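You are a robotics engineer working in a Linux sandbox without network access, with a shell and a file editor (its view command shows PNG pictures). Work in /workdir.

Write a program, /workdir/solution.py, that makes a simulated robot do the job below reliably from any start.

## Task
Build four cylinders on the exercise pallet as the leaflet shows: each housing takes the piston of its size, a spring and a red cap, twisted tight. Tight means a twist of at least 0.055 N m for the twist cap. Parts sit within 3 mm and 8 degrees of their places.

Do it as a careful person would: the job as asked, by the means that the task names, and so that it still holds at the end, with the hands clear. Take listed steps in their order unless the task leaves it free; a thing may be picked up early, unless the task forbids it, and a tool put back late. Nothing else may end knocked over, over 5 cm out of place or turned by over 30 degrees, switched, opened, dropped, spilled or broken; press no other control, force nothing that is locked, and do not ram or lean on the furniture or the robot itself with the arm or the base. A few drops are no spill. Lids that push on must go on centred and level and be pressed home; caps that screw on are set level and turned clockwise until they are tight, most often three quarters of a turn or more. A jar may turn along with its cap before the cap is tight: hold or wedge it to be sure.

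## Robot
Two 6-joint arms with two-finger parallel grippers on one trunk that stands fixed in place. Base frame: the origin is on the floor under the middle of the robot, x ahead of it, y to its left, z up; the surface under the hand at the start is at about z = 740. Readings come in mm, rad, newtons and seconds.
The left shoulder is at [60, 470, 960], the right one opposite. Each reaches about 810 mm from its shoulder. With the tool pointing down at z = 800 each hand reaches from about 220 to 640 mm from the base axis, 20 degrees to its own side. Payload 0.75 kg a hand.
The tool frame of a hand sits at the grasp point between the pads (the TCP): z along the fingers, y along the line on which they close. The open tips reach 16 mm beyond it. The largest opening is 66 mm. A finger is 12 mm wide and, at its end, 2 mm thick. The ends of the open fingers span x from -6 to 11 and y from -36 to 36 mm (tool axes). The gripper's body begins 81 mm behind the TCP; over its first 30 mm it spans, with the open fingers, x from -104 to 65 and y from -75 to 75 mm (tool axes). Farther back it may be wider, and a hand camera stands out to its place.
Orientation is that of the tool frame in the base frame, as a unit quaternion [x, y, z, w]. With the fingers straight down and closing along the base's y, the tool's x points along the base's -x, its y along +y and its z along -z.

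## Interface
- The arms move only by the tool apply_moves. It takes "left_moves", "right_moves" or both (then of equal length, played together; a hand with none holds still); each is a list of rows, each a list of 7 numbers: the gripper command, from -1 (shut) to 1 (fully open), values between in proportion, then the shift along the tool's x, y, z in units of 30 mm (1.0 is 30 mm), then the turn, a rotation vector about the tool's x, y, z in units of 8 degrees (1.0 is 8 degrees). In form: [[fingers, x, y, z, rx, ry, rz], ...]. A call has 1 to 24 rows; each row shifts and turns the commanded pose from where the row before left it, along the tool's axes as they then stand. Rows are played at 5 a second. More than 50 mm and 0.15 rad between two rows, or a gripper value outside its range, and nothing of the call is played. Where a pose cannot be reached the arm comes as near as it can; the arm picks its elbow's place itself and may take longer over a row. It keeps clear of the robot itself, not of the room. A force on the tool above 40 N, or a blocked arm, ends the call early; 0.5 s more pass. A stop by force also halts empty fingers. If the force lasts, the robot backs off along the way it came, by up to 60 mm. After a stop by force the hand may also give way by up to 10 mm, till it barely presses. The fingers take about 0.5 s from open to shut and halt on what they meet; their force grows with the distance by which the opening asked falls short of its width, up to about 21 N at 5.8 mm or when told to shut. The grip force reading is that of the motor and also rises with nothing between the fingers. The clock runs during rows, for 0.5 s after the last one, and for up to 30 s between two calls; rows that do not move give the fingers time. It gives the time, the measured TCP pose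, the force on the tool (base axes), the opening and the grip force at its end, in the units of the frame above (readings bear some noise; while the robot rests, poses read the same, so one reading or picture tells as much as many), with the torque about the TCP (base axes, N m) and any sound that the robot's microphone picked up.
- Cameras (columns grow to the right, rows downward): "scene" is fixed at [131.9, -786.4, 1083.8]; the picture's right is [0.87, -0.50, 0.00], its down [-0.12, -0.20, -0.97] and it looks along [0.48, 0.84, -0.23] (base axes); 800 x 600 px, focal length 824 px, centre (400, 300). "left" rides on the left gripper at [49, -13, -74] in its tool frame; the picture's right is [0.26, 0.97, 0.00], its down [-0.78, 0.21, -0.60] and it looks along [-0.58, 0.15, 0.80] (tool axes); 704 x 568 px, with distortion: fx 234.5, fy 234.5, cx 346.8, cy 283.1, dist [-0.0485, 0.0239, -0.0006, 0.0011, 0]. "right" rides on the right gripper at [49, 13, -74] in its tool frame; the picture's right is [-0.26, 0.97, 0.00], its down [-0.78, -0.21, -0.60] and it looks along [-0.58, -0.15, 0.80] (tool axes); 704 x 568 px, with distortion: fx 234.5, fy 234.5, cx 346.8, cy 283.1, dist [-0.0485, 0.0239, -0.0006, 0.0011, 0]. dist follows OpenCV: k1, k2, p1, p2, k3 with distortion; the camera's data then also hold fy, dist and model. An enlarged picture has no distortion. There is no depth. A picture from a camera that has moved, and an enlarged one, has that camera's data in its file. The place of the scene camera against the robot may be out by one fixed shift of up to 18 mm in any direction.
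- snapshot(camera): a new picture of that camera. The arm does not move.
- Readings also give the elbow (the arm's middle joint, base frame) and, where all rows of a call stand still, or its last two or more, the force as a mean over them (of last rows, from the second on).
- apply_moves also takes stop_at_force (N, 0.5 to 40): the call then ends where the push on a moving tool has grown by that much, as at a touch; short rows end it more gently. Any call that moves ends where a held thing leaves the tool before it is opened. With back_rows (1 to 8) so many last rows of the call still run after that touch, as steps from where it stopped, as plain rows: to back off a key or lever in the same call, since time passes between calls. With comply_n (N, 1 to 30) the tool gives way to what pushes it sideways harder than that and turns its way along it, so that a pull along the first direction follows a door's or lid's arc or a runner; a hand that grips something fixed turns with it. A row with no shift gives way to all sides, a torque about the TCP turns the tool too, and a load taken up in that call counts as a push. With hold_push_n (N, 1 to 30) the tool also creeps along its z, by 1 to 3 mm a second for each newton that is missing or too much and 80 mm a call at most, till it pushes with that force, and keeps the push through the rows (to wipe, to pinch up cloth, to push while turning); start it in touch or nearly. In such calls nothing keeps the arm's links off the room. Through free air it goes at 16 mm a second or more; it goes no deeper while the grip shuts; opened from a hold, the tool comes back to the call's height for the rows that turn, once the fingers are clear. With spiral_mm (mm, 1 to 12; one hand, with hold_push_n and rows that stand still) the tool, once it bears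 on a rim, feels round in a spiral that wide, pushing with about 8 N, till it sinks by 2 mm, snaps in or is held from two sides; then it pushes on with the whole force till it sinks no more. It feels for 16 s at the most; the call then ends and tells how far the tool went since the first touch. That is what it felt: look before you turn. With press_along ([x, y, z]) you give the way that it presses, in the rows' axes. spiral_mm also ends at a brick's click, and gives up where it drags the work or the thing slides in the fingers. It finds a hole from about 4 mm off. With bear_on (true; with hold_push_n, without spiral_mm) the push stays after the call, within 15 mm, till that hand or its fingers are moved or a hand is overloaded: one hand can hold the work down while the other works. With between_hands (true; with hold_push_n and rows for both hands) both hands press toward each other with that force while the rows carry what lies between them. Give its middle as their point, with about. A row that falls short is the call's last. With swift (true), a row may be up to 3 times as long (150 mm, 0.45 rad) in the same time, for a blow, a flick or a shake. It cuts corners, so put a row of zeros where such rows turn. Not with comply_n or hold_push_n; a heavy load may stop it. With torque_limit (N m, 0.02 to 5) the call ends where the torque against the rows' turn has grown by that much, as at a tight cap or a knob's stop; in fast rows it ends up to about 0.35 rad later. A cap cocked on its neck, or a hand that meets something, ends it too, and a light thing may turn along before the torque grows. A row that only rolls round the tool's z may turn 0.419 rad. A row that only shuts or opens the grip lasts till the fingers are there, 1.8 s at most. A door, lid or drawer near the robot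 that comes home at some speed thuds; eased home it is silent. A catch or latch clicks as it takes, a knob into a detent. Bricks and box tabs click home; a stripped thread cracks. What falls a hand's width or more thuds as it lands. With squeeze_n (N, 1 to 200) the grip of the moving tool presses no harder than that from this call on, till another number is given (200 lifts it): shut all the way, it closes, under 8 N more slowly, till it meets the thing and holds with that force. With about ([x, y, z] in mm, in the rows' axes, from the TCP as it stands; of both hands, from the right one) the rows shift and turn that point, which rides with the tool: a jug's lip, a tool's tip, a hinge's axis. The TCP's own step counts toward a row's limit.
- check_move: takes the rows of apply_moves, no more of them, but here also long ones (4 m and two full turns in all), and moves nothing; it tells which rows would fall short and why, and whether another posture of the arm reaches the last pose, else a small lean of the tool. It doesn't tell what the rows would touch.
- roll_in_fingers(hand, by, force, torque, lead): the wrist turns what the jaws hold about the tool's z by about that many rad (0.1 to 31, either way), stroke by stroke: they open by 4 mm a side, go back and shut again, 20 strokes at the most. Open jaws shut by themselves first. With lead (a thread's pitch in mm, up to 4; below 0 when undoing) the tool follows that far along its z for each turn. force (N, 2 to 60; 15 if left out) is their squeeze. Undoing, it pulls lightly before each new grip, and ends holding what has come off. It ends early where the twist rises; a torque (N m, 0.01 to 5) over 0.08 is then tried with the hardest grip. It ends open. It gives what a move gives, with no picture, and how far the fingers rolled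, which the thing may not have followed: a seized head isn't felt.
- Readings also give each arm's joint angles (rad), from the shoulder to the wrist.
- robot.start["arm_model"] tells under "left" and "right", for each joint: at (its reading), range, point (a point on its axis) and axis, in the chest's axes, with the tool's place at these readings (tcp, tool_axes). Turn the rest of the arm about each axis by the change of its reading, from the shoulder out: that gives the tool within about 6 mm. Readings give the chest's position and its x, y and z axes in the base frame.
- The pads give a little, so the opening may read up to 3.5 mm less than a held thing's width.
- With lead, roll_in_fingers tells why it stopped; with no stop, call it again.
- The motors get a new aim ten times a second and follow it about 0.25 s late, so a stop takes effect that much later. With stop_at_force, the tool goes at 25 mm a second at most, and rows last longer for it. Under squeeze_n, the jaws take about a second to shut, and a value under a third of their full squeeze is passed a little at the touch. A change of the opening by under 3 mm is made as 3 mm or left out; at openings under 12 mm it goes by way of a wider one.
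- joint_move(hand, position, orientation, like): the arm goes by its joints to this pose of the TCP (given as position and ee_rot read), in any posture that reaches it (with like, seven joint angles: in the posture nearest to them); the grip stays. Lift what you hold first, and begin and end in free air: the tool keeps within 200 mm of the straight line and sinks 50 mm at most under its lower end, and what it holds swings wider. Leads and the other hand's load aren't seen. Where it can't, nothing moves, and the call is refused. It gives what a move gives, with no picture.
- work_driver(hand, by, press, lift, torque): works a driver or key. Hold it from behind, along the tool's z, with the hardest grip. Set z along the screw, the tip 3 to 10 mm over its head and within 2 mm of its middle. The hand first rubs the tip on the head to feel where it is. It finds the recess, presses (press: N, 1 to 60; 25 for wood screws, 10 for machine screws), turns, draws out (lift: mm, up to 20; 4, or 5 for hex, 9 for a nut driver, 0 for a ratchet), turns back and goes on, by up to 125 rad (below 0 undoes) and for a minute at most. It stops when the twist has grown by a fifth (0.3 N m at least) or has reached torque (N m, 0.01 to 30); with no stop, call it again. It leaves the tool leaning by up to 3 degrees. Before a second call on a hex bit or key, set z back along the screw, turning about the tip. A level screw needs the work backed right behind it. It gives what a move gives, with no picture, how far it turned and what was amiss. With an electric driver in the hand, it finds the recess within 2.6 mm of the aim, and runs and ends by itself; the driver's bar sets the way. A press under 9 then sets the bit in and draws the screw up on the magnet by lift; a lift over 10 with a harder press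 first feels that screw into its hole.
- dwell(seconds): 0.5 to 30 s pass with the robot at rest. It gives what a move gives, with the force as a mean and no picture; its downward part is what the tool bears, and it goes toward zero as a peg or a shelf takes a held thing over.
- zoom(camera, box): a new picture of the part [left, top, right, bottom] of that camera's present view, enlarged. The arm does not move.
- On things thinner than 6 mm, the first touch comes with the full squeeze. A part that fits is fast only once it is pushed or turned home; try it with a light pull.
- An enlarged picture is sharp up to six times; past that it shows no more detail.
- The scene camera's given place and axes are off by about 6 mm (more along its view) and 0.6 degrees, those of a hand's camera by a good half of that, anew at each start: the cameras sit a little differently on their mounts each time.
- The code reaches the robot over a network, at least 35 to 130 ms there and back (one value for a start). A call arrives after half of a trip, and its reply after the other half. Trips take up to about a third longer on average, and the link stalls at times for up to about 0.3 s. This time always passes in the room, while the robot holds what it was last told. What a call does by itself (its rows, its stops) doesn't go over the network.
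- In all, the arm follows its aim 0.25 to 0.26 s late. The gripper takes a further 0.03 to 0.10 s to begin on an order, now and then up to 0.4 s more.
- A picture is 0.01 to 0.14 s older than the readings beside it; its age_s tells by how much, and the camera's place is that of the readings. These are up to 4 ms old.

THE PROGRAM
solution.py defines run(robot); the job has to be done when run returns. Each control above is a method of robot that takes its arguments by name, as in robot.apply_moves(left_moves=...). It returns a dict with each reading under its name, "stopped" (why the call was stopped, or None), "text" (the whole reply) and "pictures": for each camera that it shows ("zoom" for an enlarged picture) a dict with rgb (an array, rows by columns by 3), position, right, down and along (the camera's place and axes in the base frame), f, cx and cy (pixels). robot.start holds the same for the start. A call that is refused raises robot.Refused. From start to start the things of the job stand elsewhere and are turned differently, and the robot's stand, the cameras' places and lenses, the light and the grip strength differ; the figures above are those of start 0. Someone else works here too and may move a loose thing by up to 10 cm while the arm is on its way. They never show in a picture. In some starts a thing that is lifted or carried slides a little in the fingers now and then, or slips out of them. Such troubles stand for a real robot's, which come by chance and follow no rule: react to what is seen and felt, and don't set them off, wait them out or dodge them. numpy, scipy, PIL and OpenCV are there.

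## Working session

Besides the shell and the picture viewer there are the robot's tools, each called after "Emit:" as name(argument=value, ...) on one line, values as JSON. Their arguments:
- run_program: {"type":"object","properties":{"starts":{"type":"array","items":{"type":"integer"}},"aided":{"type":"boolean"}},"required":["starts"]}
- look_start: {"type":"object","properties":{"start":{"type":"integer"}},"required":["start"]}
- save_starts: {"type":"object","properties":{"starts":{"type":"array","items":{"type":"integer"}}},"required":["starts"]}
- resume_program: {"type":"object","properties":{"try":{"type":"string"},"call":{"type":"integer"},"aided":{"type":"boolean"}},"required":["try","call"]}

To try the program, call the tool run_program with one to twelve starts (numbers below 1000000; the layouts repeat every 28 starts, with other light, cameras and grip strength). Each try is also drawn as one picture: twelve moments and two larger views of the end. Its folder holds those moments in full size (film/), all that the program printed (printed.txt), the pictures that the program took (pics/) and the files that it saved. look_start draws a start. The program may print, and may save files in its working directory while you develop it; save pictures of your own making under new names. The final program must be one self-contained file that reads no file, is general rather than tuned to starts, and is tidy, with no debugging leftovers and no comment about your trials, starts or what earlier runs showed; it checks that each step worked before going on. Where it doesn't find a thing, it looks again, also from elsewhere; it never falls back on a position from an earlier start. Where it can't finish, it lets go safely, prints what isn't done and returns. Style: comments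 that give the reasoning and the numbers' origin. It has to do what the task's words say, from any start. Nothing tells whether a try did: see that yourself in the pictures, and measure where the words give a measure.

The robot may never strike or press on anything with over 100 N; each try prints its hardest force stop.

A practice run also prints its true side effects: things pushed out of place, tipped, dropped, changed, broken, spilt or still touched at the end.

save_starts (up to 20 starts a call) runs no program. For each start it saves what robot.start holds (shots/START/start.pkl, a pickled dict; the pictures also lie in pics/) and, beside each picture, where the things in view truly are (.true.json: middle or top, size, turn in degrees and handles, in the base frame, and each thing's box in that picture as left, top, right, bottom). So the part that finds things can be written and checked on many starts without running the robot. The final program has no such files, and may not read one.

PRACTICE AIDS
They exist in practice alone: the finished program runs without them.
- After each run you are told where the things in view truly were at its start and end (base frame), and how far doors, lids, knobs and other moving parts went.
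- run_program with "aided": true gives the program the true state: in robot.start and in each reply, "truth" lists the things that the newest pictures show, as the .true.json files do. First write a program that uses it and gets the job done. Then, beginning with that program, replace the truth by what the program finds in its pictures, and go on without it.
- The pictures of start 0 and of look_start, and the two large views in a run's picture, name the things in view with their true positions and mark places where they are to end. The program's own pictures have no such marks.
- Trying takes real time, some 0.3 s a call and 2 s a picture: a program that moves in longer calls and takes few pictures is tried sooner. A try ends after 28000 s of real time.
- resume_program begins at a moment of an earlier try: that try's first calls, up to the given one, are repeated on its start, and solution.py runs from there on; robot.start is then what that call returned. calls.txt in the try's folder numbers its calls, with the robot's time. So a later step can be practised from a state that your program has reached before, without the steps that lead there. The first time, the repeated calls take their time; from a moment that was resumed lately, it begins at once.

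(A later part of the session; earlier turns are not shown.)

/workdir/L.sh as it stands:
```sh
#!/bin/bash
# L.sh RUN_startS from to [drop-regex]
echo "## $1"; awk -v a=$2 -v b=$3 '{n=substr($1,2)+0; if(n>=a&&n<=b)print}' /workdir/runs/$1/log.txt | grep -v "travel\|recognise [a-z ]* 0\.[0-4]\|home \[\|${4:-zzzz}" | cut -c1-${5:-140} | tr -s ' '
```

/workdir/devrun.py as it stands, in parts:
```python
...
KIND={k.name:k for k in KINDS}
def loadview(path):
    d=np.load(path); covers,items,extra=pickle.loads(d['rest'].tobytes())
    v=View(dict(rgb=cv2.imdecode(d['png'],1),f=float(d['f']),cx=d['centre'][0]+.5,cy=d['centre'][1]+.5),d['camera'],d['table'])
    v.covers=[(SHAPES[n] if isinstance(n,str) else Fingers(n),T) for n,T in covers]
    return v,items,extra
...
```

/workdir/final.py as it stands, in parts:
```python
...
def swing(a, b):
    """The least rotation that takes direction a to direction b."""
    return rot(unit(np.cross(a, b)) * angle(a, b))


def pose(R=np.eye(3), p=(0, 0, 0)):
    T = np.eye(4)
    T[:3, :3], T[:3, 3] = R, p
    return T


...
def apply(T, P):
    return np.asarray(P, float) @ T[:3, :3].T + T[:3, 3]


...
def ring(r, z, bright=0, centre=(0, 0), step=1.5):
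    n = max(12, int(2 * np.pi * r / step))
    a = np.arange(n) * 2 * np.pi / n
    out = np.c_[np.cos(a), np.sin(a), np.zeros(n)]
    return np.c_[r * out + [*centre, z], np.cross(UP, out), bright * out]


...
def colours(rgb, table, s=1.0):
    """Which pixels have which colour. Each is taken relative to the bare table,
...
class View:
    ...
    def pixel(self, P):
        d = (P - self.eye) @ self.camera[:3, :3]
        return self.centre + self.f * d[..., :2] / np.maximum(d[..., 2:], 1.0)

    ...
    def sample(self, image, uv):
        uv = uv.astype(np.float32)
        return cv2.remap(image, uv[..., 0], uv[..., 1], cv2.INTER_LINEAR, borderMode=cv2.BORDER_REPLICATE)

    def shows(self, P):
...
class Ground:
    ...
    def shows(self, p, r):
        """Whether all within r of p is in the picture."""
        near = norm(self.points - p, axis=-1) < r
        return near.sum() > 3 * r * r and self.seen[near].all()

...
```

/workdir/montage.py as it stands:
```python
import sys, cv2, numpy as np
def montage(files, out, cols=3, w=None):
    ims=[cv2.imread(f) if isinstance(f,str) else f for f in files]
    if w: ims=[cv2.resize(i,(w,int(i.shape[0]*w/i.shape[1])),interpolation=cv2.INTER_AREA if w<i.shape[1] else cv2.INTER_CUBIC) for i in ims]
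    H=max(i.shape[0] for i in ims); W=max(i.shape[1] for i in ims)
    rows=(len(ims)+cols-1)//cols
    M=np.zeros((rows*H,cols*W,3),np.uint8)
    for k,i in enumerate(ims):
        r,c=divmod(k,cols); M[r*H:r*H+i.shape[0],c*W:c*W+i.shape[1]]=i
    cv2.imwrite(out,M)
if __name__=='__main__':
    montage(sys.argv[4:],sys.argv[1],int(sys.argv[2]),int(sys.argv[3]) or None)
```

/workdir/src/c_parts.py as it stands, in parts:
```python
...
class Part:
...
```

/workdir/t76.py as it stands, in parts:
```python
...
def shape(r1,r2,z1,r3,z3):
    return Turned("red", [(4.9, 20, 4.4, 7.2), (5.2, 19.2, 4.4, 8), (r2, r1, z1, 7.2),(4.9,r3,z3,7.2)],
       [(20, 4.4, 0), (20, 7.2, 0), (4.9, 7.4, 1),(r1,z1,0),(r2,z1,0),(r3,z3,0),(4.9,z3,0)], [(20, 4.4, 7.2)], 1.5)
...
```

View /workdir/v/m.png

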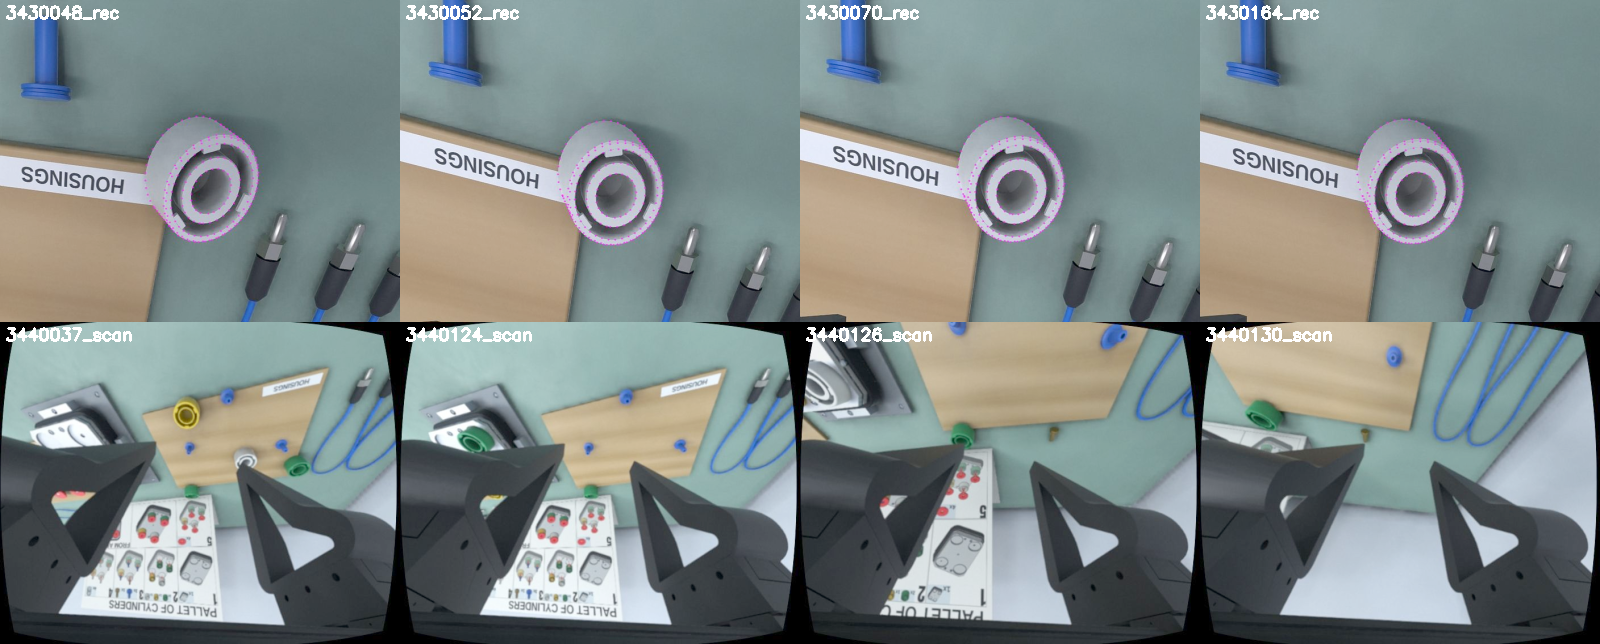

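```bash
cd /workdir && cat dv.py; cat > t89.py <<'E'
from dv import *
import re
R=[]
for d in sorted(glob.glob('runs/06[0246]_*')+glob.glob('runs/054_*')):
    for l in open(d+'/log.txt'):
        m=re.match(r'#(\d+) +recognise (\w+ \w+) ([\d.]+) ',l)
        if m and m.group(2)!='black spring' and float(m.group(3))>=0.5 and (m.group(2)=='silver housing' or 'out False' in l):
            f=d+'/x%04d_rec.npz'%int(m.group(1))
            if not os.path.exists(f): continue
            v,items,_=loadview(f); k=KIND[m.group(2)]; part=Part(k,items[0][1])
            reach=norm(k.skin-k.middle,axis=1).max()+2
            P=apply(pose(swing(UP,v.eye-part.middle),part.middle),ring(reach,0)[:,:3]); P=P[v.shows(P)]
            c=v.sample(v.rgb,v.pixel(P)[None]); B=apply(part.pose,k.body); B=B[v.shows(B)]; b=v.sample(v.rgb,v.pixel(B)[None])
            R.append((round(colours(c,v.table,1)[k.shape.colour].mean(),2),round(colours(c,v.table,.7)[k.shape.colour].mean(),2),round(colours(b,v.table,1)[k.shape.colour].mean(),2),float(m.group(3)),k.name[:3],d[5:8]+'_'+d[-3:],m.group(1),np.round(part.middle).astype(int).tolist()))
print(len(R))
for r in sorted(R,reverse=True):
    if r[1]>0.33: print(*r)
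print(np.percentile([r[2] for r in R],[0,2,10,50]))
E
python3 t89.py | head -50
```

```text
from devrun import *
from montage import montage
def overlay(v,S,T,size=560,mask=False,label=''):
    s,T2=v.refine(S,T,(2,)); P,uv,n,miss,w=v.last
    c=(uv.min(0)+uv.max(0))/2; h=max(np.ptp(uv,axis=0).max()*.62,50); k=size/(2*h)
    M=np.array([[k,0,size/2-k*c[0]],[0,k,size/2-k*c[1]]])
    rgb=(255*(v.rgb/255.)**.7).astype(np.uint8)
    if mask and S.colour: rgb=np.where(v.beside(S.colour)[...,None]>0,rgb,rgb//2+np.array([0,50,60],np.uint8))
    im=cv2.warpAffine(rgb[:,:,::-1].copy(),M,(size,size),flags=cv2.INTER_CUBIC)
    for u,ww in zip(uv,w): cv2.circle(im,tuple(np.round(M@[*u,1]).astype(int)),2,(0,int(255*ww),int(255*(1-ww))),-1)
    cv2.putText(im,'%s %.2f n%d'%(label,s,len(w)),(5,18),0,.55,(255,255,255),2)
    return im
155
0.96 0.98 0.9 0.5 sil 060_285 129 [719, 172, 764]
0.95 1.0 1.0 0.61 sil 060_285 262 [813, 125, 781]
0.93 0.96 1.0 0.63 sil 060_285 251 [720, 170, 762]
0.93 0.96 1.0 0.62 sil 060_285 291 [720, 171, 764]
0.9 0.96 1.0 0.62 sil 060_285 277 [720, 171, 764]
0.9 0.93 1.0 0.6 sil 060_285 239 [724, 177, 761]
0.89 0.97 1.0 0.62 sil 060_285 299 [720, 171, 764]
0.89 0.95 1.0 0.63 sil 060_285 295 [718, 172, 768]
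0.88 0.93 0.99 0.6 sil 060_285 233 [724, 176, 761]
0.87 0.93 1.0 0.61 sil 060_285 244 [717, 173, 772]
0.86 0.95 0.99 0.61 sil 060_285 258 [717, 173, 770]
0.85 0.91 0.99 0.6 sil 060_285 263 [716, 173, 770]
0.84 0.89 0.89 0.58 sil 060_285 154 [748, 171, 766]
0.83 0.92 1.0 0.59 sil 060_285 287 [716, 173, 768]
0.83 0.89 0.87 0.66 sil 060_285 304 [738, 168, 778]
0.83 0.85 0.84 0.59 sil 060_285 320 [766, 163, 758]
0.81 0.87 0.97 0.59 sil 060_285 283 [709, 177, 781]
0.8 0.89 0.98 0.59 sil 060_285 268 [716, 172, 768]
0.79 0.91 0.98 0.59 sil 060_285 273 [717, 172, 766]
0.79 0.86 0.97 0.56 sil 060_285 110 [714, 186, 771]
0.79 0.82 1.0 0.68 sil 060_285 328 [721, 173, 773]
0.79 0.79 0.89 0.64 sil 060_285 255 [775, 163, 801]
0.78 0.87 1.0 0.59 sil 060_285 267 [763, 141, 803]
0.77 0.79 0.99 0.72 sil 060_285 256 [761, 142, 801]
0.71 0.78 0.99 0.53 sil 060_285 303 [706, 177, 777]
0.71 0.73 0.79 0.62 sil 060_285 246 [722, 50, 780]
0.7 0.72 0.92 0.65 sil 060_285 153 [747, 148, 785]
0.69 0.74 0.84 0.54 sil 060_285 128 [715, 249, 766]
0.66 0.75 0.82 0.54 sil 060_285 316 [715, 249, 765]
0.57 0.57 0.39 0.5 sil 060_285 230 [747, 67, 766]
0.52 0.55 0.41 0.52 sil 060_285 245 [746, 70, 768]
0.5 0.51 1.0 0.7 sil 060_285 331 [843, 263, 757]
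0.5 0.5 0.45 0.5 sil 060_285 122 [743, 73, 769]
0.38 0.42 0.99 0.55 sil 064_318 48 [726, 268, 760]
0.17 0.36 0.55 0.69 sil 066_349 115 [451, 407, 760]
0.17 0.34 0.52 0.52 sil 066_349 48 [452, 407, 760]
0.13 0.54 0.75 0.52 sil 060_285 102 [473, 148, 727]
0.07 0.59 0.74 0.79 sil 066_343 52 [467, 457, 758]
0.07 0.59 0.73 0.8 sil 066_343 156 [467, 457, 758]
0.07 0.59 0.72 0.8 sil 066_343 164 [467, 457, 758]
0.07 0.58 0.72 0.75 sil 054_259 52 [467, 457, 758]
0.07 0.58 0.71 0.79 sil 066_343 172 [467, 457, 758]
0.07 0.55 0.74 0.81 sil 066_343 62 [467, 457, 758]
0.07 0.53 0.75 0.81 sil 066_343 70 [467, 457, 758]
0.07 0.51 0.71 0.75 sil 060_287 52 [467, 457, 758]
0.07 0.42 0.77 0.78 sil 060_287 48 [467, 457, 758]
0.07 0.39 0.77 0.78 sil 054_259 48 [467, 457, 758]
0.07 0.36 0.81 0.82 sil 066_343 48 [467, 457, 758]
0.06 0.36 0.86 0.84 sil 066_343 161 [467, 457, 758]
```

```bash
cd /workdir && ./L.sh 066_start348 146 330 'lower\|recognise [a-z ]* 0\.[0-9]* .*out' 150 | head -44; echo; ./L.sh 066_start342 700 752 'lower' 150 | tail -22
```

```text
## 066_start348
#147 seated? green housing True 0.74 [ 0.5 -0.5 0.4] tilt 0.07
#147 ===== 1 far left t 239 real 300
#150 grasp left cost 32.09 lean 30.00 pitch 128.24 way [ 0.6 -0.1 -1. ] span 15.60 open 31.60
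#152 watch brass piston 0.56 moved [ 1.1 -0.3 -5.5] tilt 114.22 low 732.10
#152 grasp left cost 26.88 lean 30.00 pitch 144.22 way [ 0.6 -0.1 -1. ] span 15.60 open 31.60
#154 watch brass piston 0.65 moved [ 5.4 0.3 -4.3] tilt 124.14 low 733.20
#154 MISHAP no way to grasp the brass piston
#159 grasp left cost 30.31 lean 30.00 pitch 131.07 way [ 0.6 -0.1 -1. ] span 15.60 open 31.60
#161 watch brass piston 0.55 moved [ 2.1 -1.6 -5.8] tilt 117.11 low 731.31
#161 grasp left cost 26.68 lean 30.00 pitch 147.11 way [ 0.6 -0.1 -1. ] span 15.60 open 31.60
#163 watch brass piston 0.60 moved [ 5.7 -1. -4.6] tilt 119.31 low 734.02
#166 watch brass piston 0.74 moved [ 5.5 0.1 -3.5] tilt 113.46 low 736.40
#167 shut miss [-1.6 -1.8 1.1] w 0.00
#167 MISHAP the fingers did not close on the brass piston
#171 GONE brass piston [669. 160.1 747.8]
#174 grasp left cost 40.04 lean 45.00 pitch 112.78 way [ 0.6 -0.1 -1. ] span 25 open 36
#176 watch brass piston 0.74 moved [-0.7 0.7 -0. ] tilt 100.68 low 740.10
#181 watch brass piston 0.68 moved [-0.3 -0.1 -0.6] tilt 100.04 low 739.60
#182 shut miss [ 0.8 0.6 -0.1] w 23.40
#184 STOPPED stopped in row 10 (left hand): the held thing left the tool; the commanded pose is now the measured one
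#184 MISHAP stopped in row 10 (left hand): the held thing left the tool; the commanded pose is now the measured one
#211 GONE brass piston [693. 121.3 746.3]
#219 grasp left cost 46.36 lean 45.00 pitch 98.49 way [ 0.6 -0.1 -1. ] span 25 open 36
#221 watch brass piston 0.68 moved [ 0.4 0.3 -0.9] tilt 101.94 low 739.41
#230 watch brass piston 0.56 moved [-1. 0. 0.2] tilt 101.51 low 739.66
#238 watch brass piston 0.56 moved [ 1.6 -0.8 -0.6] tilt 100.46 low 739.28
#246 watch brass piston 0.57 moved [-0.4 0.1 -0. ] tilt 100.34 low 739.26
#246 MISHAP the hand did not get to the brass piston
#254 GONE brass piston [692.4 122.1 746.8]
#262 grasp left cost 47.74 lean 45.00 pitch 103.00 way [ 0.3 -0.1 -1. ] span 25 open 32
#265 watch brass piston 0.73 moved [ 0.2 0.6 -0.3] tilt 101.57 low 740.01
#266 LAG left 3.49 0.11
#266 MISHAP the arm fell short
#293 GONE brass piston [693.2 121.2 746.3]
#318 snapshot 47 rows 0 time 48.77
#318 apply_moves 190 rows 1536 time 260.39
#318 zoom 80 rows 0 time 88.06
#318 joint_move 1 rows 0 time 0.26
#318 cpu 109.45

#704 down [ 0.5 0.5 23.5] spare 1.25 tilt [ 0.7 -0.1]
#708 seated? red cap True 0.70 [ 0.2 -1.3 0.3] tilt 0.45
#712 twist right lean 45.00 F [ 7.2 4. 22.3] [7.9]
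#717 seated? red cap True 0.73 [ 0. -1. -0.1] tilt 0.31
#721 twist right lean 45.00 F [ 1.5 0.2 25. ] [ 7.9 16.2]
#725 seated? red cap True 0.75 [ 0.5 -1.3 -0.4] tilt 0.47
#729 twist right lean 45.00 F [ 2.4 0.5 25.5] [ 7.9 16.2 14.4]
#731 GAIN 6.51 3
#732 seated? red cap True 0.75 [ 0.6 -0.8 -0.4] tilt 0.42
#732 ===== 3 near left t 1210 real 1119
#735 recognise red cap 0.74 [353.6 -16.5 744.6] tilt 2.93 low 739.87 out True
#738 recognise red cap 0.79 [353.6 -16.7 744.4] tilt 2.78 low 739.72 out True
#738 grasp left cost 1.94 lean 10.00 pitch 10.00 way [ 0.5 -0.4 -1. ] span 40 open 56
#741 watch red cap 0.86 moved [ 0.1 -1.9 0.5] tilt 0.18 low 740.85
#745 watch red cap 0.85 moved [-0.1 0.1 -0.3] tilt 0.04 low 740.53
#746 shut miss [ 1.1 -1.3 0.4] w 38.40
#749 held 0.76 slid [ 0. -0.2 -0.5] swung 0.19 pitch 9.81 w 38.40 y -0.22
#750 Traceback (most recent call last):
#750 apply_moves 491 rows 3431 time 541.88
#750 zoom 203 rows 0 time 197.52
#750 snapshot 56 rows 0 time 55.90
#750 cpu 171.18
```

```bash
cd /workdir && wc -l src/*.py && cat solution.py && cat go.sh sm.sh L.sh && cat ed.py
```

```text
  115 src/a_base.py
  310 src/b_vision.py
  157 src/c_parts.py
  276 src/d_arm.py
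   65 src/e_room.py
  136 src/f_finding.py
  133 src/g_calibration.py
  201 src/h_planning.py
  532 src/i_job.py
 1925 total
import sys; sys.path.insert(0,'/workdir')
import devrun
def run(robot): devrun.main(robot,stop='zzz')
#!/bin/bash
# go.sh [resume-run ck] stop
if [ $# -ge 3 ]; then R="resume='$1/ck_$2.pkl',"; grep "===== ${2//_/ }" runs/$1/log.txt; S=$3; else R=""; S=$1; fi
printf "import sys; sys.path.insert(0,'/workdir')\nimport devrun\ndef run(robot): devrun.main(robot,${R}stop='$S')\n" > /workdir/solution.py
cd /workdir; python3 -c "import devrun"
#!/bin/bash
for d in /workdir/runs/${1}_*; do echo "## $(basename $d) $(grep '=====' $d/log.txt | tail -1) $(grep cpu $d/log.txt | cut -d' ' -f2-)"; grep "MISHAP\|CHAOS\|SOUND\|GONE\|astray\|False\|Error\|Unfinished\|spare -\|LAG" $d/log.txt | cut -c1-${2:-110} | uniq -f1 | head -${3:-14}; grep GAIN $d/log.txt | cut -d' ' -f4- | tr '\n' '|'; echo; done
#!/bin/bash
# L.sh RUN_startS from to [drop-regex]
echo "## $1"; awk -v a=$2 -v b=$3 '{n=substr($1,2)+0; if(n>=a&&n<=b)print}' /workdir/runs/$1/log.txt | grep -v "travel\|recognise [a-z ]* 0\.[0-4]\|home \[\|${4:-zzzz}" | cut -c1-${5:-140} | tr -s ' '
def sub(p,*pairs):
    p='/workdir/src/'+p; s=open(p).read()
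    for a,b in pairs:
        assert s.count(a)==1,(p,a,s.count(a))
        s=s.replace(a,b)
    open(p,'w').write(s)
def block(p,start,end,new):
    p='/workdir/src/'+p; s=open(p).read(); assert s.count(start)==1,(p,start,s.count(start)); i=s.index(start); j=s.index(end,i) if end else len(s)
    open(p,'w').write(s[:i]+new+s[j:])
```

```bash
cd /workdir && cat src/i_job.py
```

```text
from h_planning import *  # DEV
# ---------------------------------------------------------------- the job

LEVEL = 2.5 * DEG  # a seated part measures within 1 degree of upright, one that rests on a rim 4 or more
TIGHT = 0.06  # N m, a little over the task's 0.055
EMPTY = 4.0  # shut fingers read less than this with nothing between them; on a rod they read 7
OVERHEAD = 757.0  # the height at which parts are sought from above: the middle of one on a board


class Job:
    def __init__(self, robot):
        self.arms = [Arm(robot, side) for side in ("left", "right")]
        self.arm = self.arms[0]  # the one at work; the other waits at home
        self.room = Room()
        self.blanks = []  # (kind, point, eye) of spots that a closer look did not bear out
        self.last_seen = {}  # where a part of each kind was before it went missing
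        self.twists = {pocket: [] for pocket in LEAFLET}  # what each stroke on its cap felt
        self.pressed = set()  # the pockets whose cap has been pressed down
        self.misses = 0  # how often the held part has failed to go in

    # ------------------------------------------------------------ getting about

    def by_turn(self):
        """The arms, the one at work first."""
        return sorted(self.arms, key=lambda arm: arm is not self.arm)

    def travel(self, arm, H):
        """Take the hand to H over everything that is known or may be in the way."""
        if arm is not self.arm:
            self.travel(self.arm, self.arm.home)
            self.arm = arm
        P = hand_points(round(arm.opening if arm.held is None else arm.span))
        if arm.held:
            P = np.r_[P, apply(arm.held.pose, arm.held.kind.skin)]
        ends = [apply(T, P) for T in (arm.hand, H)]
        need = min(15, *map(self.room.clearance, ends)) - 1

        def clear(Q):
            # A part not yet seen may stand up to 785 high, so the hand climbs away from both ends.
            least = min(800, *(E[:, 2].min() + 0.4 * norm(Q[0, :2] - E[0, :2]) for E in ends))
            return Q[:, 2].min() > least - 3 and self.room.clearance(Q) > need

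        for lift in (0, 0.05, 0.1, 0.15, 0.22, 0.3):
            path = arm.arc(arm.joints(H), lift)
            if all(clear(apply(arm.hand_at(q), P)) for q in path):
                break
        note("  travel", arm.side, H[:3, 3], "lift", lift, "rows", len(path), "q", arm.joints(H))  # DEV
        arm.follow(path)

    def recover(self):
        """After a mishap: keep what the fingers still hold, and get clear."""
        arm = self.arm
        if arm.held and (arm.width < EMPTY or "left the tool" in str(arm.reply["stopped"])):
            self.last_seen[arm.held.kind] = arm.load.middle
            arm.held = None
        if arm.held is None:
            arm.fingers(max(arm.opening, arm.width + 12))
        if arm.hand[2, 3] < 860:
            with suppress(Mishap):  # a joint may be at its end
                arm.rise(30)
        if arm.adrift:
            arm.anchor()

    # ------------------------------------------------------------ finding

    def missing(self):
        """The kinds of which some are still to be built in."""
        return {kind for pocket, kinds in LEAFLET.items() for kind in kinds[len(self.room.built[pocket]):]}

    def scan(self, point, wanted, least):
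        """Look down on the table round a point and bring the list of loose parts
        up to date. Spots count from the score least. Gives the wanted parts seen."""
        point, room = np.array([*point[:2], OVERHEAD]), self.room
        arm = self.arms[int(point[1] < room.pallet[1, 3])]
        if abs(point[1] - room.pallet[1, 3]) < 80 and point[0] < room.pallet[0, 3]:
            arm = self.arm
        H = viewpoint(arm, point - room.pallet[:3, 1] * max(0, 110 + apply(inv(room.pallet), point)[1] - WALL))
        if H is None:
            return []
        self.travel(arm, H)
        view = arm.look()
        ground, found = Ground(view, point, 120), []
        show(view, [], "scan")  # DEV

        def at_height(p, z):
            return view.eye + (p - view.eye) * (z - view.eye[2]) / (p[2] - view.eye[2])

        def makes(part, p):
            return norm(p - at_height(part.middle, OVERHEAD)) < 10

        for kind in [kind for kind in KINDS if kind in self.missing()]:
            spots = ground.spots(kind)
            old = [part for part in room.loose if part.kind is kind and ground.shows(at_height(part.middle, OVERHEAD), kind.spot + 10)]
            for part in old:
                if not any(makes(part, p) for _, p in spots) or (kind is wanted and norm((part.middle - point)[:2]) < 40):
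                    room.loose.remove(part)  # gone, or about to be taken and so measured anew
            for score, p in spots:
                view.covers = [(part.kind.bulk, part.pose) for part in room.parts if part.kind.spot >= kind.spot]
                if any(part.kind is kind and makes(part, p) for part in room.loose) or not view.shows(p[None])[0]:
                    continue
                looks = [eye for k, q, eye in self.blanks if k is kind and norm(p - q) < 8]
                blank = len(looks) > 2 or any(norm(eye - view.eye) < 45 for eye in looks)
                # Only a part that has strayed can lie on the pallet, or on one of the holder's steps.
                strayed = kind is wanted and kind in self.last_seen and norm((p - self.last_seen[kind])[:2]) < 150
                steps = [at_height(p, top + 8) for _, _, top in HOLDER[:0:-1]]
                place = next((q for q in steps if room.fixtures(q[None]) < 9), p)
                # Many things look like a spring from afar, so unwanted ones count only where they may be in the way.
                worth = score > least if kind is wanted else score > 0.6 and (kind is not SPRING or norm(p - point) < 60)
                if any(makes(part, p) for part in old) or (not blank and (strayed or (worth and room.fixtures(p[None]) > 4))):
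                    part = self.recognise(arm, kind, place)
                    if part:  # a piece of it may have been taken for a smaller part before
                        room.loose = [other for other in room.loose if part.distance(other.middle[None]) > 0] + [part]
                        found.append(part)
                    else:
                        self.blanks.append((kind, p, view.eye))
        return [part for part in found if part.kind is wanted and part in room.loose]

    def recognise(self, arm, kind, p):
        """The part that makes a spot at p, if an enlarged picture bears it out."""
        view = arm.look(p, 58)
        view.covers += self.room.covers()
        score, T = identify(view, kind, p, kind.tilts)
        if kind in self.last_seen:  # it may lean on anything
            score, T = likeliest(view, kind, [(score, T), identify(view, kind, p, ANYHOW)])
        part = Part(kind, T)
        note("  recognise", kind.name, score, part.middle, "tilt", angle(T[:3, 2], UP) / DEG, "low", part.lowest, "out", stands_out(view, part))  # DEV
        show(view, [(kind.shape, T)], "rec")  # DEV
        sunk = part.lowest < TABLE - 12 or self.room.fixtures(part.middle[None]) < -3
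        if score < CLEAR or not stands_out(view, part) or sunk or part.lowest > p[2] + 11:
            return None
        view.covers.append((kind.bulk, T))
        settled(part, view.eye, 0)
        part.gaps = Ground(view, np.array([*part.middle[:2], BOARD]), 45).gaps()
        return part

    def seek(self, kind):
        """A loose part of this kind, just measured."""
        room = self.room

        def around(p):  # it has been moved by 100 mm at the most, or has rolled
            return [p + [x, y, 0] for x, y in ((0, 0), (-80, 0), (0, 70), (0, -70), (70, 0))]

        def known():
            return sorted((part for part in room.loose if part.kind is kind), key=self.order)

        if kind in self.last_seen and not any(part.lowest > HOLDER[1][2] for part in known()):
            self.scan(self.last_seen[kind], kind, 0.6)  # it must not lie about unseen
        side = -1 if kind in (SPRING, CAP) else 1  # where its board is
        grid = [(x, side * y) for y in (220, 370, -220, -370, 480, -480) for x in (-50, 110)]
        grid += [(-170, y) for y in (0, 180, -180, 360, -360)] + [(140, 0)]
        for least in (0.6, 0.3):
            places = [apply(room.pallet, [x, y, 0]) for x, y in grid]
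            if kind in self.last_seen:
                places = around(self.last_seen[kind]) + sorted(places, key=lambda p: norm(p - self.last_seen[kind]))
            for _ in range(50):
                first = next(iter(known()), None)
                if first and first.lowest > PLATE - 10:  # it has only just been found on the pallet
                    return first
                if not first and not places:
                    break
                point = first.middle if first else places.pop(0)
                for part in self.scan(point, kind, least):
                    if norm((part.middle - point)[:2]) < 40:
                        return part
                if first:
                    note("  GONE", kind.name, point)  # DEV
                    room.loose = [part for part in room.loose if part is not first]
                    self.last_seen[kind] = point
                    places = around(point) + places
            self.blanks = []
        raise Unfinished(f"no {kind.name} was found")

    def order(self, part):
        """A part on the pallet comes first; then those that gave no trouble, and of them the one just set down or else the nearest."""
        return part.lowest < PLATE - 10, len(self.room.tried_on(part)), norm(part.middle - apply(self.room.pallet, [*STAGES[0], 0]))

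    def watch(self, arm, part, reach):
        """Measure a loose part from close by."""
        view = arm.look(part.middle, part.kind.shape.radius + reach + 14)
        view.covers += self.room.covers([part])
        score, T = sight(view, part.kind, part.pose, reach, SLIGHTLY, reach / 2)
        if score < 0.7:
            score, T = either_end(view, part.kind, (score, T))
        note("  watch", part.kind.name, score, "moved", apply(T, part.kind.middle) - part.middle, "tilt", angle(T[:3, 2], UP) / DEG, "low", Part(part.kind, T).lowest)  # DEV
        show(view, [(part.kind.shape, T)], "watch")  # DEV
        if score < 0.38:  # a piston seen end on shows few of its edges
            self.room.loose.remove(part)
            self.last_seen[part.kind] = part.middle
            raise Mishap(f"the {part.kind.name} is not where it was")
        part.pose = T
        settled(part, view.eye, 1.0)

    def measure_held(self, arm, sunk=False):
        """Measure how the part sits in the fingers. It can only slide, or swing about the line
        between them; as it mostly has done neither, another pose must fit clearly better. True if it shows."""
        part, kind = arm.held, arm.held.kind
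        if arm.width < EMPTY:
            raise Mishap(f"the {kind.name} has slipped out")
        view = arm.look(arm.load.middle, kind.shape.radius + 24)
        view.covers += self.room.covers()
        prior = arm.load.pose  # DEV
        score, T = view.find(kind.shape, [arm.load.pose], 2.5, 0.4)
        if sunk:  # with its foot hidden in the housing, the fit cannot tell its distance
            T = arm.load.pose
        if score < CLEAR:
            for a in (0,) if sunk else range(-60, 61, 20):
                other, S = sight(view, kind, turned(arm.load.pose, rot(arm.hand[:3, 1] * a * DEG), arm.hand[:3, 3]), 8, SLIGHTLY, 4)
                X = inv(arm.hand) @ S
                if other > max(score + 0.1, CLEAR) and abs(apply(X, kind.middle)[1]) < 1.5:
                    score, T = other, S
        X = inv(arm.hand) @ T
        note("  held", score, "slid", X[:3, 3] - part.pose[:3, 3], "swung", angle(X[:3, 2], part.pose[:3, 2]) / DEG, "pitch", angle(X[:3, 2], -UP) / DEG, "w", arm.width, "y", apply(X, UP * kind.grip)[1])  # DEV
        show(view, [(part.kind.shape, T)], "held", (prior, arm.hand))  # DEV
        if score > CLEAR - 0.05:
            part.pose = X
        return score > CLEAR / 2

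    # ------------------------------------------------------------ taking and setting down

    def take(self, part, pocket):
        kind = part.kind
        for _ in range(3):
            grasp = plan(self.room, self.arms, part, pocket)
            if grasp is None:
                self.room.tried.append(pose(p=part.middle))
                raise Mishap(f"no way to grasp the {kind.name}")
            arm, H, way = grasp.arm, grasp.hand, grasp.way
            note(" grasp", arm.side, "cost", grasp.cost, "lean", np.arccos(-H[2, 2]) / DEG, "pitch", angle(-H[:3, 2], part.pose[:3, 2]) / DEG, "way", way, "span", grasp.span, "open", grasp.opening)  # DEV
            self.room.tried.append(H)
            arm.opening = grasp.opening
            # The part is sure to show between the fingers only from straight behind the grasp.
            behind = shifted(H, 40 * H[:3, 2] / H[2, 2])
            self.travel(arm, behind if arm.reaches(behind) else shifted(H, -40 * way))
            middle, axis = part.middle, part.pose[:3, 2]
            self.watch(arm, part, 16)
            if angle(axis, part.pose[:3, 2]) < 9 * DEG and norm(part.middle - middle) < 6:
                break
            self.room.tried.pop()
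        H = turned(shifted(H, part.middle - middle), swing(axis, part.pose[:3, 2]), part.middle)
        if apart(arm.hand, shifted(H, -40 * way))[0] > 12:
            arm.glide(shifted(H, -36 * way), 10)
        # Too low only brushes the table, but too high misses a lying part, or the rim of a cap on its head.
        lower, height = (3.5, 2.3) if part.flipped else (0.5, 1.2) if part.lies else (0, 1.2 if kind is CAP else 2.0)
        offset = H[:3, 3] - part.middle - lower * UP
        for _ in range(3):
            arm.home_in(pose(H[:3, :3], part.middle + offset), way, (2.0, 2.0, height))
            self.watch(arm, part, 5)
            miss = arm.hand[:3, 3] - part.middle - offset
            if norm(miss[:2]) < 2.8 and abs(miss[2]) < height + 0.5:
                break
        else:
            raise Mishap(f"the hand did not get to the {kind.name}")
        arm.fingers(0, kind.squeeze)
        note("  shut", "miss", miss, "w", arm.width)  # DEV
        X = inv(arm.hand) @ part.pose
        X[1, 3] -= apply(X, kind.middle)[1]  # the fingers have centred it
        if kind is SPRING and X[2, 2] > 0:  # its top is the end toward the hand
            X = end_for_end(kind, X)
        # The pads give by up to 3.5 mm; a makeshift grip may have any width.
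        if not (-4.5 < arm.width - kind.width < 1.5 if grasp.span == kind.width else arm.width > EMPTY):
            arm.opening = grasp.opening
            raise Mishap(f"the fingers did not close on the {kind.name}")
        arm.held, arm.span = Part(kind, X), grasp.span
        self.room.loose.remove(part)
        arm.rise(32)

    def release(self, arm):
        """Open the fingers and lift them off. Gives the part, where it was let go."""
        part = arm.load
        arm.held = None
        arm.fingers(arm.span + 14, part.kind.squeeze)
        arm.rise(28)
        return part

    def set_down(self, arm, pocket):
        H = way_down(self.room, self.arms, arm, pocket)
        if H is None:
            raise Unfinished(f"there is no place to set the {arm.held.kind.name} down")
        self.travel(arm, shifted(H, 25 * UP))
        self.measure_held(arm)
        arm.glide(shifted(arm.hand, UP * (TABLE + 7 - arm.load.lowest)), 4)
        lag = arm.lag
        while arm.load.lowest > TABLE + 0.6 and arm.lag < lag + 2:
            arm.shift(-UP * np.clip(arm.load.lowest - TABLE, 1, 2.5))
        note("  set down", arm.load.lowest - TABLE, "tilt", angle(arm.load.pose[:3, 2], UP) / DEG)  # DEV
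        self.room.loose.append(self.release(arm))

    # ------------------------------------------------------------ building

    def see_housing(self, arm, pocket, other):
        """The foot of the pocket's housing, as a picture from here has it: its 0.7 mm of play
        and the arm's remaining error, about as much, then cancel. The part other may hide some of it."""
        floor = self.room.floor(pocket)
        if not self.room.built[pocket]:
            return floor
        housing = self.room.built[pocket][0]
        view = arm.look(floor + 18 * UP, 40)
        view.covers += [(other.kind.bulk, other.pose)] + self.room.covers([housing])
        guesses = view.at_depths([pose(p=floor)], housing.kind.middle, (-2, 0, 2))
        score, T = view.find(housing.kind.shape, guesses, 3, 0.5, freedom=3)
        note("    housing", score, T[:3, 3] - floor, "n", len(view.last[0]))  # DEV
        show(view, [(housing.kind.shape, T)], "housing", housing.pose)  # DEV
        housing.pose = T if score > 0.45 and norm(T[:3, 3] - floor) < 3.5 else pose(p=floor)
        return housing.pose[:3, 3]

    def insert(self, arm, pocket, az):
        """Bring the held part in short of its place with one edge low. That edge dips
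        in, and as the part moves on, the wall that it meets centres it. True if it is in."""
        kind, floor = arm.held.kind, self.room.floor(pocket)
        way, bearing = arm.slant(floor), arm.bearing(floor)
        axes = about_z(bearing)  # outward, sideways, up
        drop = kind.hull[0][0] * np.sin(abs(kind.dip))  # of the low edge below the foot's middle
        entry = axes @ [-kind.short, -0.5, kind.mouth + drop + kind.hover]
        self.travel(arm, carrying(arm.held.pose, floor + entry - 22 * way, az, kind.dip, bearing))
        if not self.measure_held(arm):
            return False
        # A fit is least sure of the distance from the camera, so after two misses it aims nearer, then farther.
        floor = self.see_housing(arm, pocket, arm.load) + axes[:, 0] * (0, 0, -2, 2)[self.misses]
        H = carrying(arm.held.pose, floor + entry, az, kind.dip, bearing)
        if not reaches_along(arm, H, way):
            return False  # the part has swung in the fingers
        arm.home_in(H, way, (1.0 if kind is SPRING else 1.4, 0.9, 1.2), arm.held.pose[:3, 3])

        def foot():
            return (arm.load.pose[:3, 3] - floor) @ axes

        # Each step goes only onward, so that no joint has to cross its band. The arm also
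        # sticks for a step in free air, so a halt counts as a touch only at the mouth.
        lag, heights = arm.lag, []
        for _ in range(16):
            (x, y, z), push = foot(), arm.lag - lag
            heights.append(z)
            note("    lower", foot(), "push", push)  # DEV
            resting = push > 1.3 and kind.mouth - drop - 0.3 < z < entry[2] - 1.3
            onward = resting and x < kind.beyond - 0.5
            if z < kind.goal + 0.4 or push > 5 or (z < kind.safe and push > kind.firm and not onward):
                break
            down = 0.3 if onward else np.clip(z - kind.goal, 1, 2)
            out = kind.beyond - x if resting else -x if z < kind.mouth + drop - 0.5 else 0
            arm.shift(axes @ [np.clip(out, 0.15 * down, 1.5), np.clip(-y - 0.3, 0, 0.6), -down])
        risen = max(0, foot()[2] - min(heights))  # once it is in, a push against the wall tips it up again
        self.measure_held(arm, sunk=kind.mouth - kind.safe > 2)
        note("  down", foot(), "spare", kind.safe - foot()[2] + risen, "tilt", arm.load.pose[:2, 2] @ axes[:2, :2] / DEG)  # DEV
        return foot()[2] - risen < kind.safe and norm(foot()[:2]) < 4

    def at_home(self, pocket):
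        """Whether the picture shows the pocket's last part in its place."""
        arm, built, floor = self.arm, self.room.built[pocket], self.room.floor(pocket)
        part, kind = built[-1], built[-1].kind
        inside = kind in (SPRING, BLUE, BRASS)
        if inside:
            floor = self.see_housing(arm, pocket, part)
        view = arm.look(part.middle, 40)
        view.covers += self.room.covers(built[1:] if inside else built)
        if inside:  # only the rod shows; if it stood too high, it would seem off centre
            rod = built[1].kind
            seat = pose(p=floor + UP * rod.seat)
            score, T = view.find(ROD_ENDS[rod], [seat], 10, 0.3, freedom=2)
            good = score > 0.35 and apart(T, seat)[0] < 2.3
            if kind is SPRING:
                good = good and coiled_round(view, T) and end_bare(view, rod, T)
            show(view, [(ROD_ENDS[rod], T)], "seated", seat)  # DEV
        else:
            seat = pose(p=floor + UP * kind.seat)
            score, T = sight(view, kind, seat, 5, ((0, 1), (6, 6)), 2)
            off = T[:3, 3] - seat[:3, 3]
            # Until it is pressed, a cap may ride 2 mm high, or 5 degrees aslant.
            high, aslant = (3.5, 6.5 * DEG) if kind is CAP and pocket not in self.pressed else (1.8, LEVEL)
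            good = score > 0.4 and norm(off[:2]) < 3.2 and -4 < off[2] < high and angle(T[:3, 2], UP) < aslant
            if good and kind is CAP:  # the fingertips will be aimed by it
                part.pose = pose(T[:3, :3], [*T[:2, 3], seat[2, 3]])
            show(view, [(kind.shape, T)], "seated", seat)  # DEV
        note(" seated?", kind.name, good, score, T[:3, 3] - seat[:3, 3], "tilt", angle(T[:3, 2], UP) / DEG)  # DEV
        return good

    def confirm(self, pocket):
        """Check on the pocket's last part, from two places if need be. If it is
        not home, it then counts as loose where it is seen, or else as missing."""
        room, floor = self.room, self.room.floor(pocket)
        if self.at_home(pocket):
            return True
        arm, H = lookout(room, self.by_turn(), pocket)
        arm.opening = 56
        self.travel(arm, H)
        if self.at_home(pocket):
            return True
        kind = room.built[pocket].pop().kind
        view = arm.look(floor + UP * (kind.mouth + 8), 50)
        view.covers += room.covers()
        score, T = likeliest(view, kind, [sight(view, kind, pose(p=floor + UP * z), 14, [tilt], 5)
                                          for tilt in SLIGHTLY + kind.tilts[1:] for z in (kind.mouth, (kind.mouth + kind.seat) / 2)])
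        note(" astray", score, T[:3, 3] - floor, "tilt", angle(T[:3, 2], UP) / DEG)  # DEV
        show(view, [(kind.shape, T)], "astray")  # DEV
        if score > CLEAR - 0.1:
            room.loose.append(Part(kind, T))
        else:
            self.last_seen[kind] = floor
        return False

    def turn_cap(self, pocket):
        """One stroke with both fingertips pressed on the cap's top. A grip on its rim would take the
        housing along; this way the housing is wedged against the pocket's floor. The twist is felt
        16 degrees into the stroke, where a fresh cap still runs free: its stop is at 45."""
        built = self.room.built[pocket]
        top = apply(built[-1].pose, UP * CAP.shape.height)
        arm, poses = strokes(self.room, self.by_turn(), pocket)
        way, arm.opening = arm.slant(top), SPREAD
        self.travel(arm, shifted(poses[0], -22 * way))
        if not self.confirm(pocket):
            return
        shift = (built[-1].middle - top) * [1, 1, 0]
        poses = [shifted(H, shift) for H in poses]
        arm.opening = SPREAD
        if apart(arm.hand, poses[0])[0] > 40:
            self.travel(arm, shifted(poses[0], -22 * way))
        arm.home_in(shifted(poses[0], 2.5 * UP), way, (1.5, 1.5, 2))
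        arm.play([arm.bearing_down(poses[0], PRESS * t) for t in (0.1, 0.25, 0.5, 0.75, 1, 1)])
        self.pressed.add(pocket)
        if angle(built[-1].pose[:3, 2], UP) < LEVEL:  # a cap that sat aslant is only pressed, and then looked at again
            aims, felt = [arm.bearing_down(H, PRESS, onward) for H, onward in zip(poses, poses[1:])], self.twists[pocket]
            arm.play(aims[:4])
            felt.append(arm.twist(top + shift))
            note("  twist", arm.side, "lean", np.arccos(-poses[0][2, 2]) / DEG, "F", np.array(arm.reply[arm.side + "_force"]), np.array(felt) * 100)  # DEV
            if felt[-1] - min(felt[:2]) < TIGHT:  # at its stop, going on would only rub the cap
                arm.play(aims[4:])
        arm.play([arm.bearing_down(arm.hand, PRESS * t) for t in (0.5, 0)])
        arm.rise(22)

    def gain(self, pocket):
        """The twist that the cap has taken in at least two strokes, less that of a free stroke, which is all the
        joints' friction. Pressed as they are, the fingertips give about 0.12 N m before they or the housing slide."""
        felt = self.twists[pocket]
        return sorted(felt)[-2] - min(felt[:2]) if len(felt) >= 3 else 0.0

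    def advance(self, pocket, step):
        """Do the next thing toward this step of the leaflet. True once it is done."""
        kind, built, arm = LEAFLET[pocket][step], self.room.built[pocket], self.arm
        if len(built) > step:
            if kind is CAP and self.gain(pocket) < TIGHT and len(self.twists[pocket]) < 6:
                self.turn_cap(pocket)
                return False
            if kind is CAP: note(" GAIN", self.gain(pocket) * 100, len(self.twists[pocket]))  # DEV
            return self.confirm(pocket)
        self.twists[pocket] = []
        self.pressed.discard(pocket)
        if arm.held is None:
            self.misses = 0
            self.take(self.seek(kind), pocket)
            return False
        route = arm.span == kind.width and way_in(self.room, arm, kind, arm.held.pose, pocket)
        if not route or self.misses >= 4:
            self.set_down(arm, pocket)
        elif self.insert(arm, pocket, route[1]):
            self.room.build_in(pocket, kind)
            self.release(arm)
        else:
            self.misses += 1
            arm.rise(25)
        return False

    def reconsider(self, pocket, step):
        """A part that was lost or nudged at its pocket may have fallen into place, so it is checked like one set in."""
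        room, kind = self.room, LEAFLET[pocket][step]

        def near(p):
            return norm((p - room.floor(pocket))[:2]) < 35

        there = [part for part in room.loose if part.kind is kind and near(part.middle)]
        lost_there = kind in self.last_seen and near(self.last_seen[kind])
        if (there or lost_there) and self.arm.held is None and len(room.built[pocket]) == step:
            room.loose = [part for part in room.loose if part not in there]
            room.build_in(pocket, kind)

    def carry_out(self, pocket, step):
        shaken, self.room.tried = False, []
        for _ in range(50):
            try:
                if shaken:
                    self.recover()
                    self.reconsider(pocket, step)
                    shaken = False
                if self.advance(pocket, step):
                    return
            except (Mishap, self.arm.robot.Refused) as mishap:
                note("MISHAP", mishap)  # DEV
                shaken = True
        raise Unfinished(f"the {LEAFLET[pocket][step].name} would not go into the {pocket} pocket")

    def work(self):
        if self.room.pallet is None:  # DEV
            self.room.pallet = calibrate(self.arms[::-1])  # DEV
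        #FINAL self.room.pallet = calibrate(self.arms[::-1])
        for step, pocket in itertools.product(range(4), LEAFLET):
            if len(self.room.built[pocket]) > step:  # DEV
                continue  # DEV
            self.checkpoint(f"{step} {pocket}")  # DEV
            self.carry_out(pocket, step)
        self.checkpoint("end")  # DEV

    def leave(self):
        """Put down whatever is still held, and take the hand away."""
        arm = self.arm
        for _ in range(3):
            with suppress(Mishap, Unfinished, arm.robot.Refused):
                if arm.held or arm.adrift:
                    self.recover()
                if arm.held:
                    self.set_down(arm, next(iter(LEAFLET)))
                if self.room.pallet is None:
                    return sweep(arm, arm.home)
                return self.travel(arm, arm.home)

    def report(self):
        for pocket, kinds in LEAFLET.items():
            lacking = [kind.name for kind in kinds[len(self.room.built[pocket]):]]
            if lacking:
                print(f"Not done: the {pocket} cylinder lacks its {', '.join(lacking)}.")
            elif self.gain(pocket) < TIGHT:
                print(f"Not sure: the {pocket} cap is on and was turned, but not felt to be tight.")
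            else:
                print(f"The {pocket} cylinder is built; its cap took {self.gain(pocket):.2f} N m.")


def run(robot):
    job = Job(robot)
    try:
        job.work()
    except (Unfinished, Mishap, robot.Refused) as reason:
        print(f"Stopped: {reason}.")
    finally:
        job.leave()
        job.report()
```

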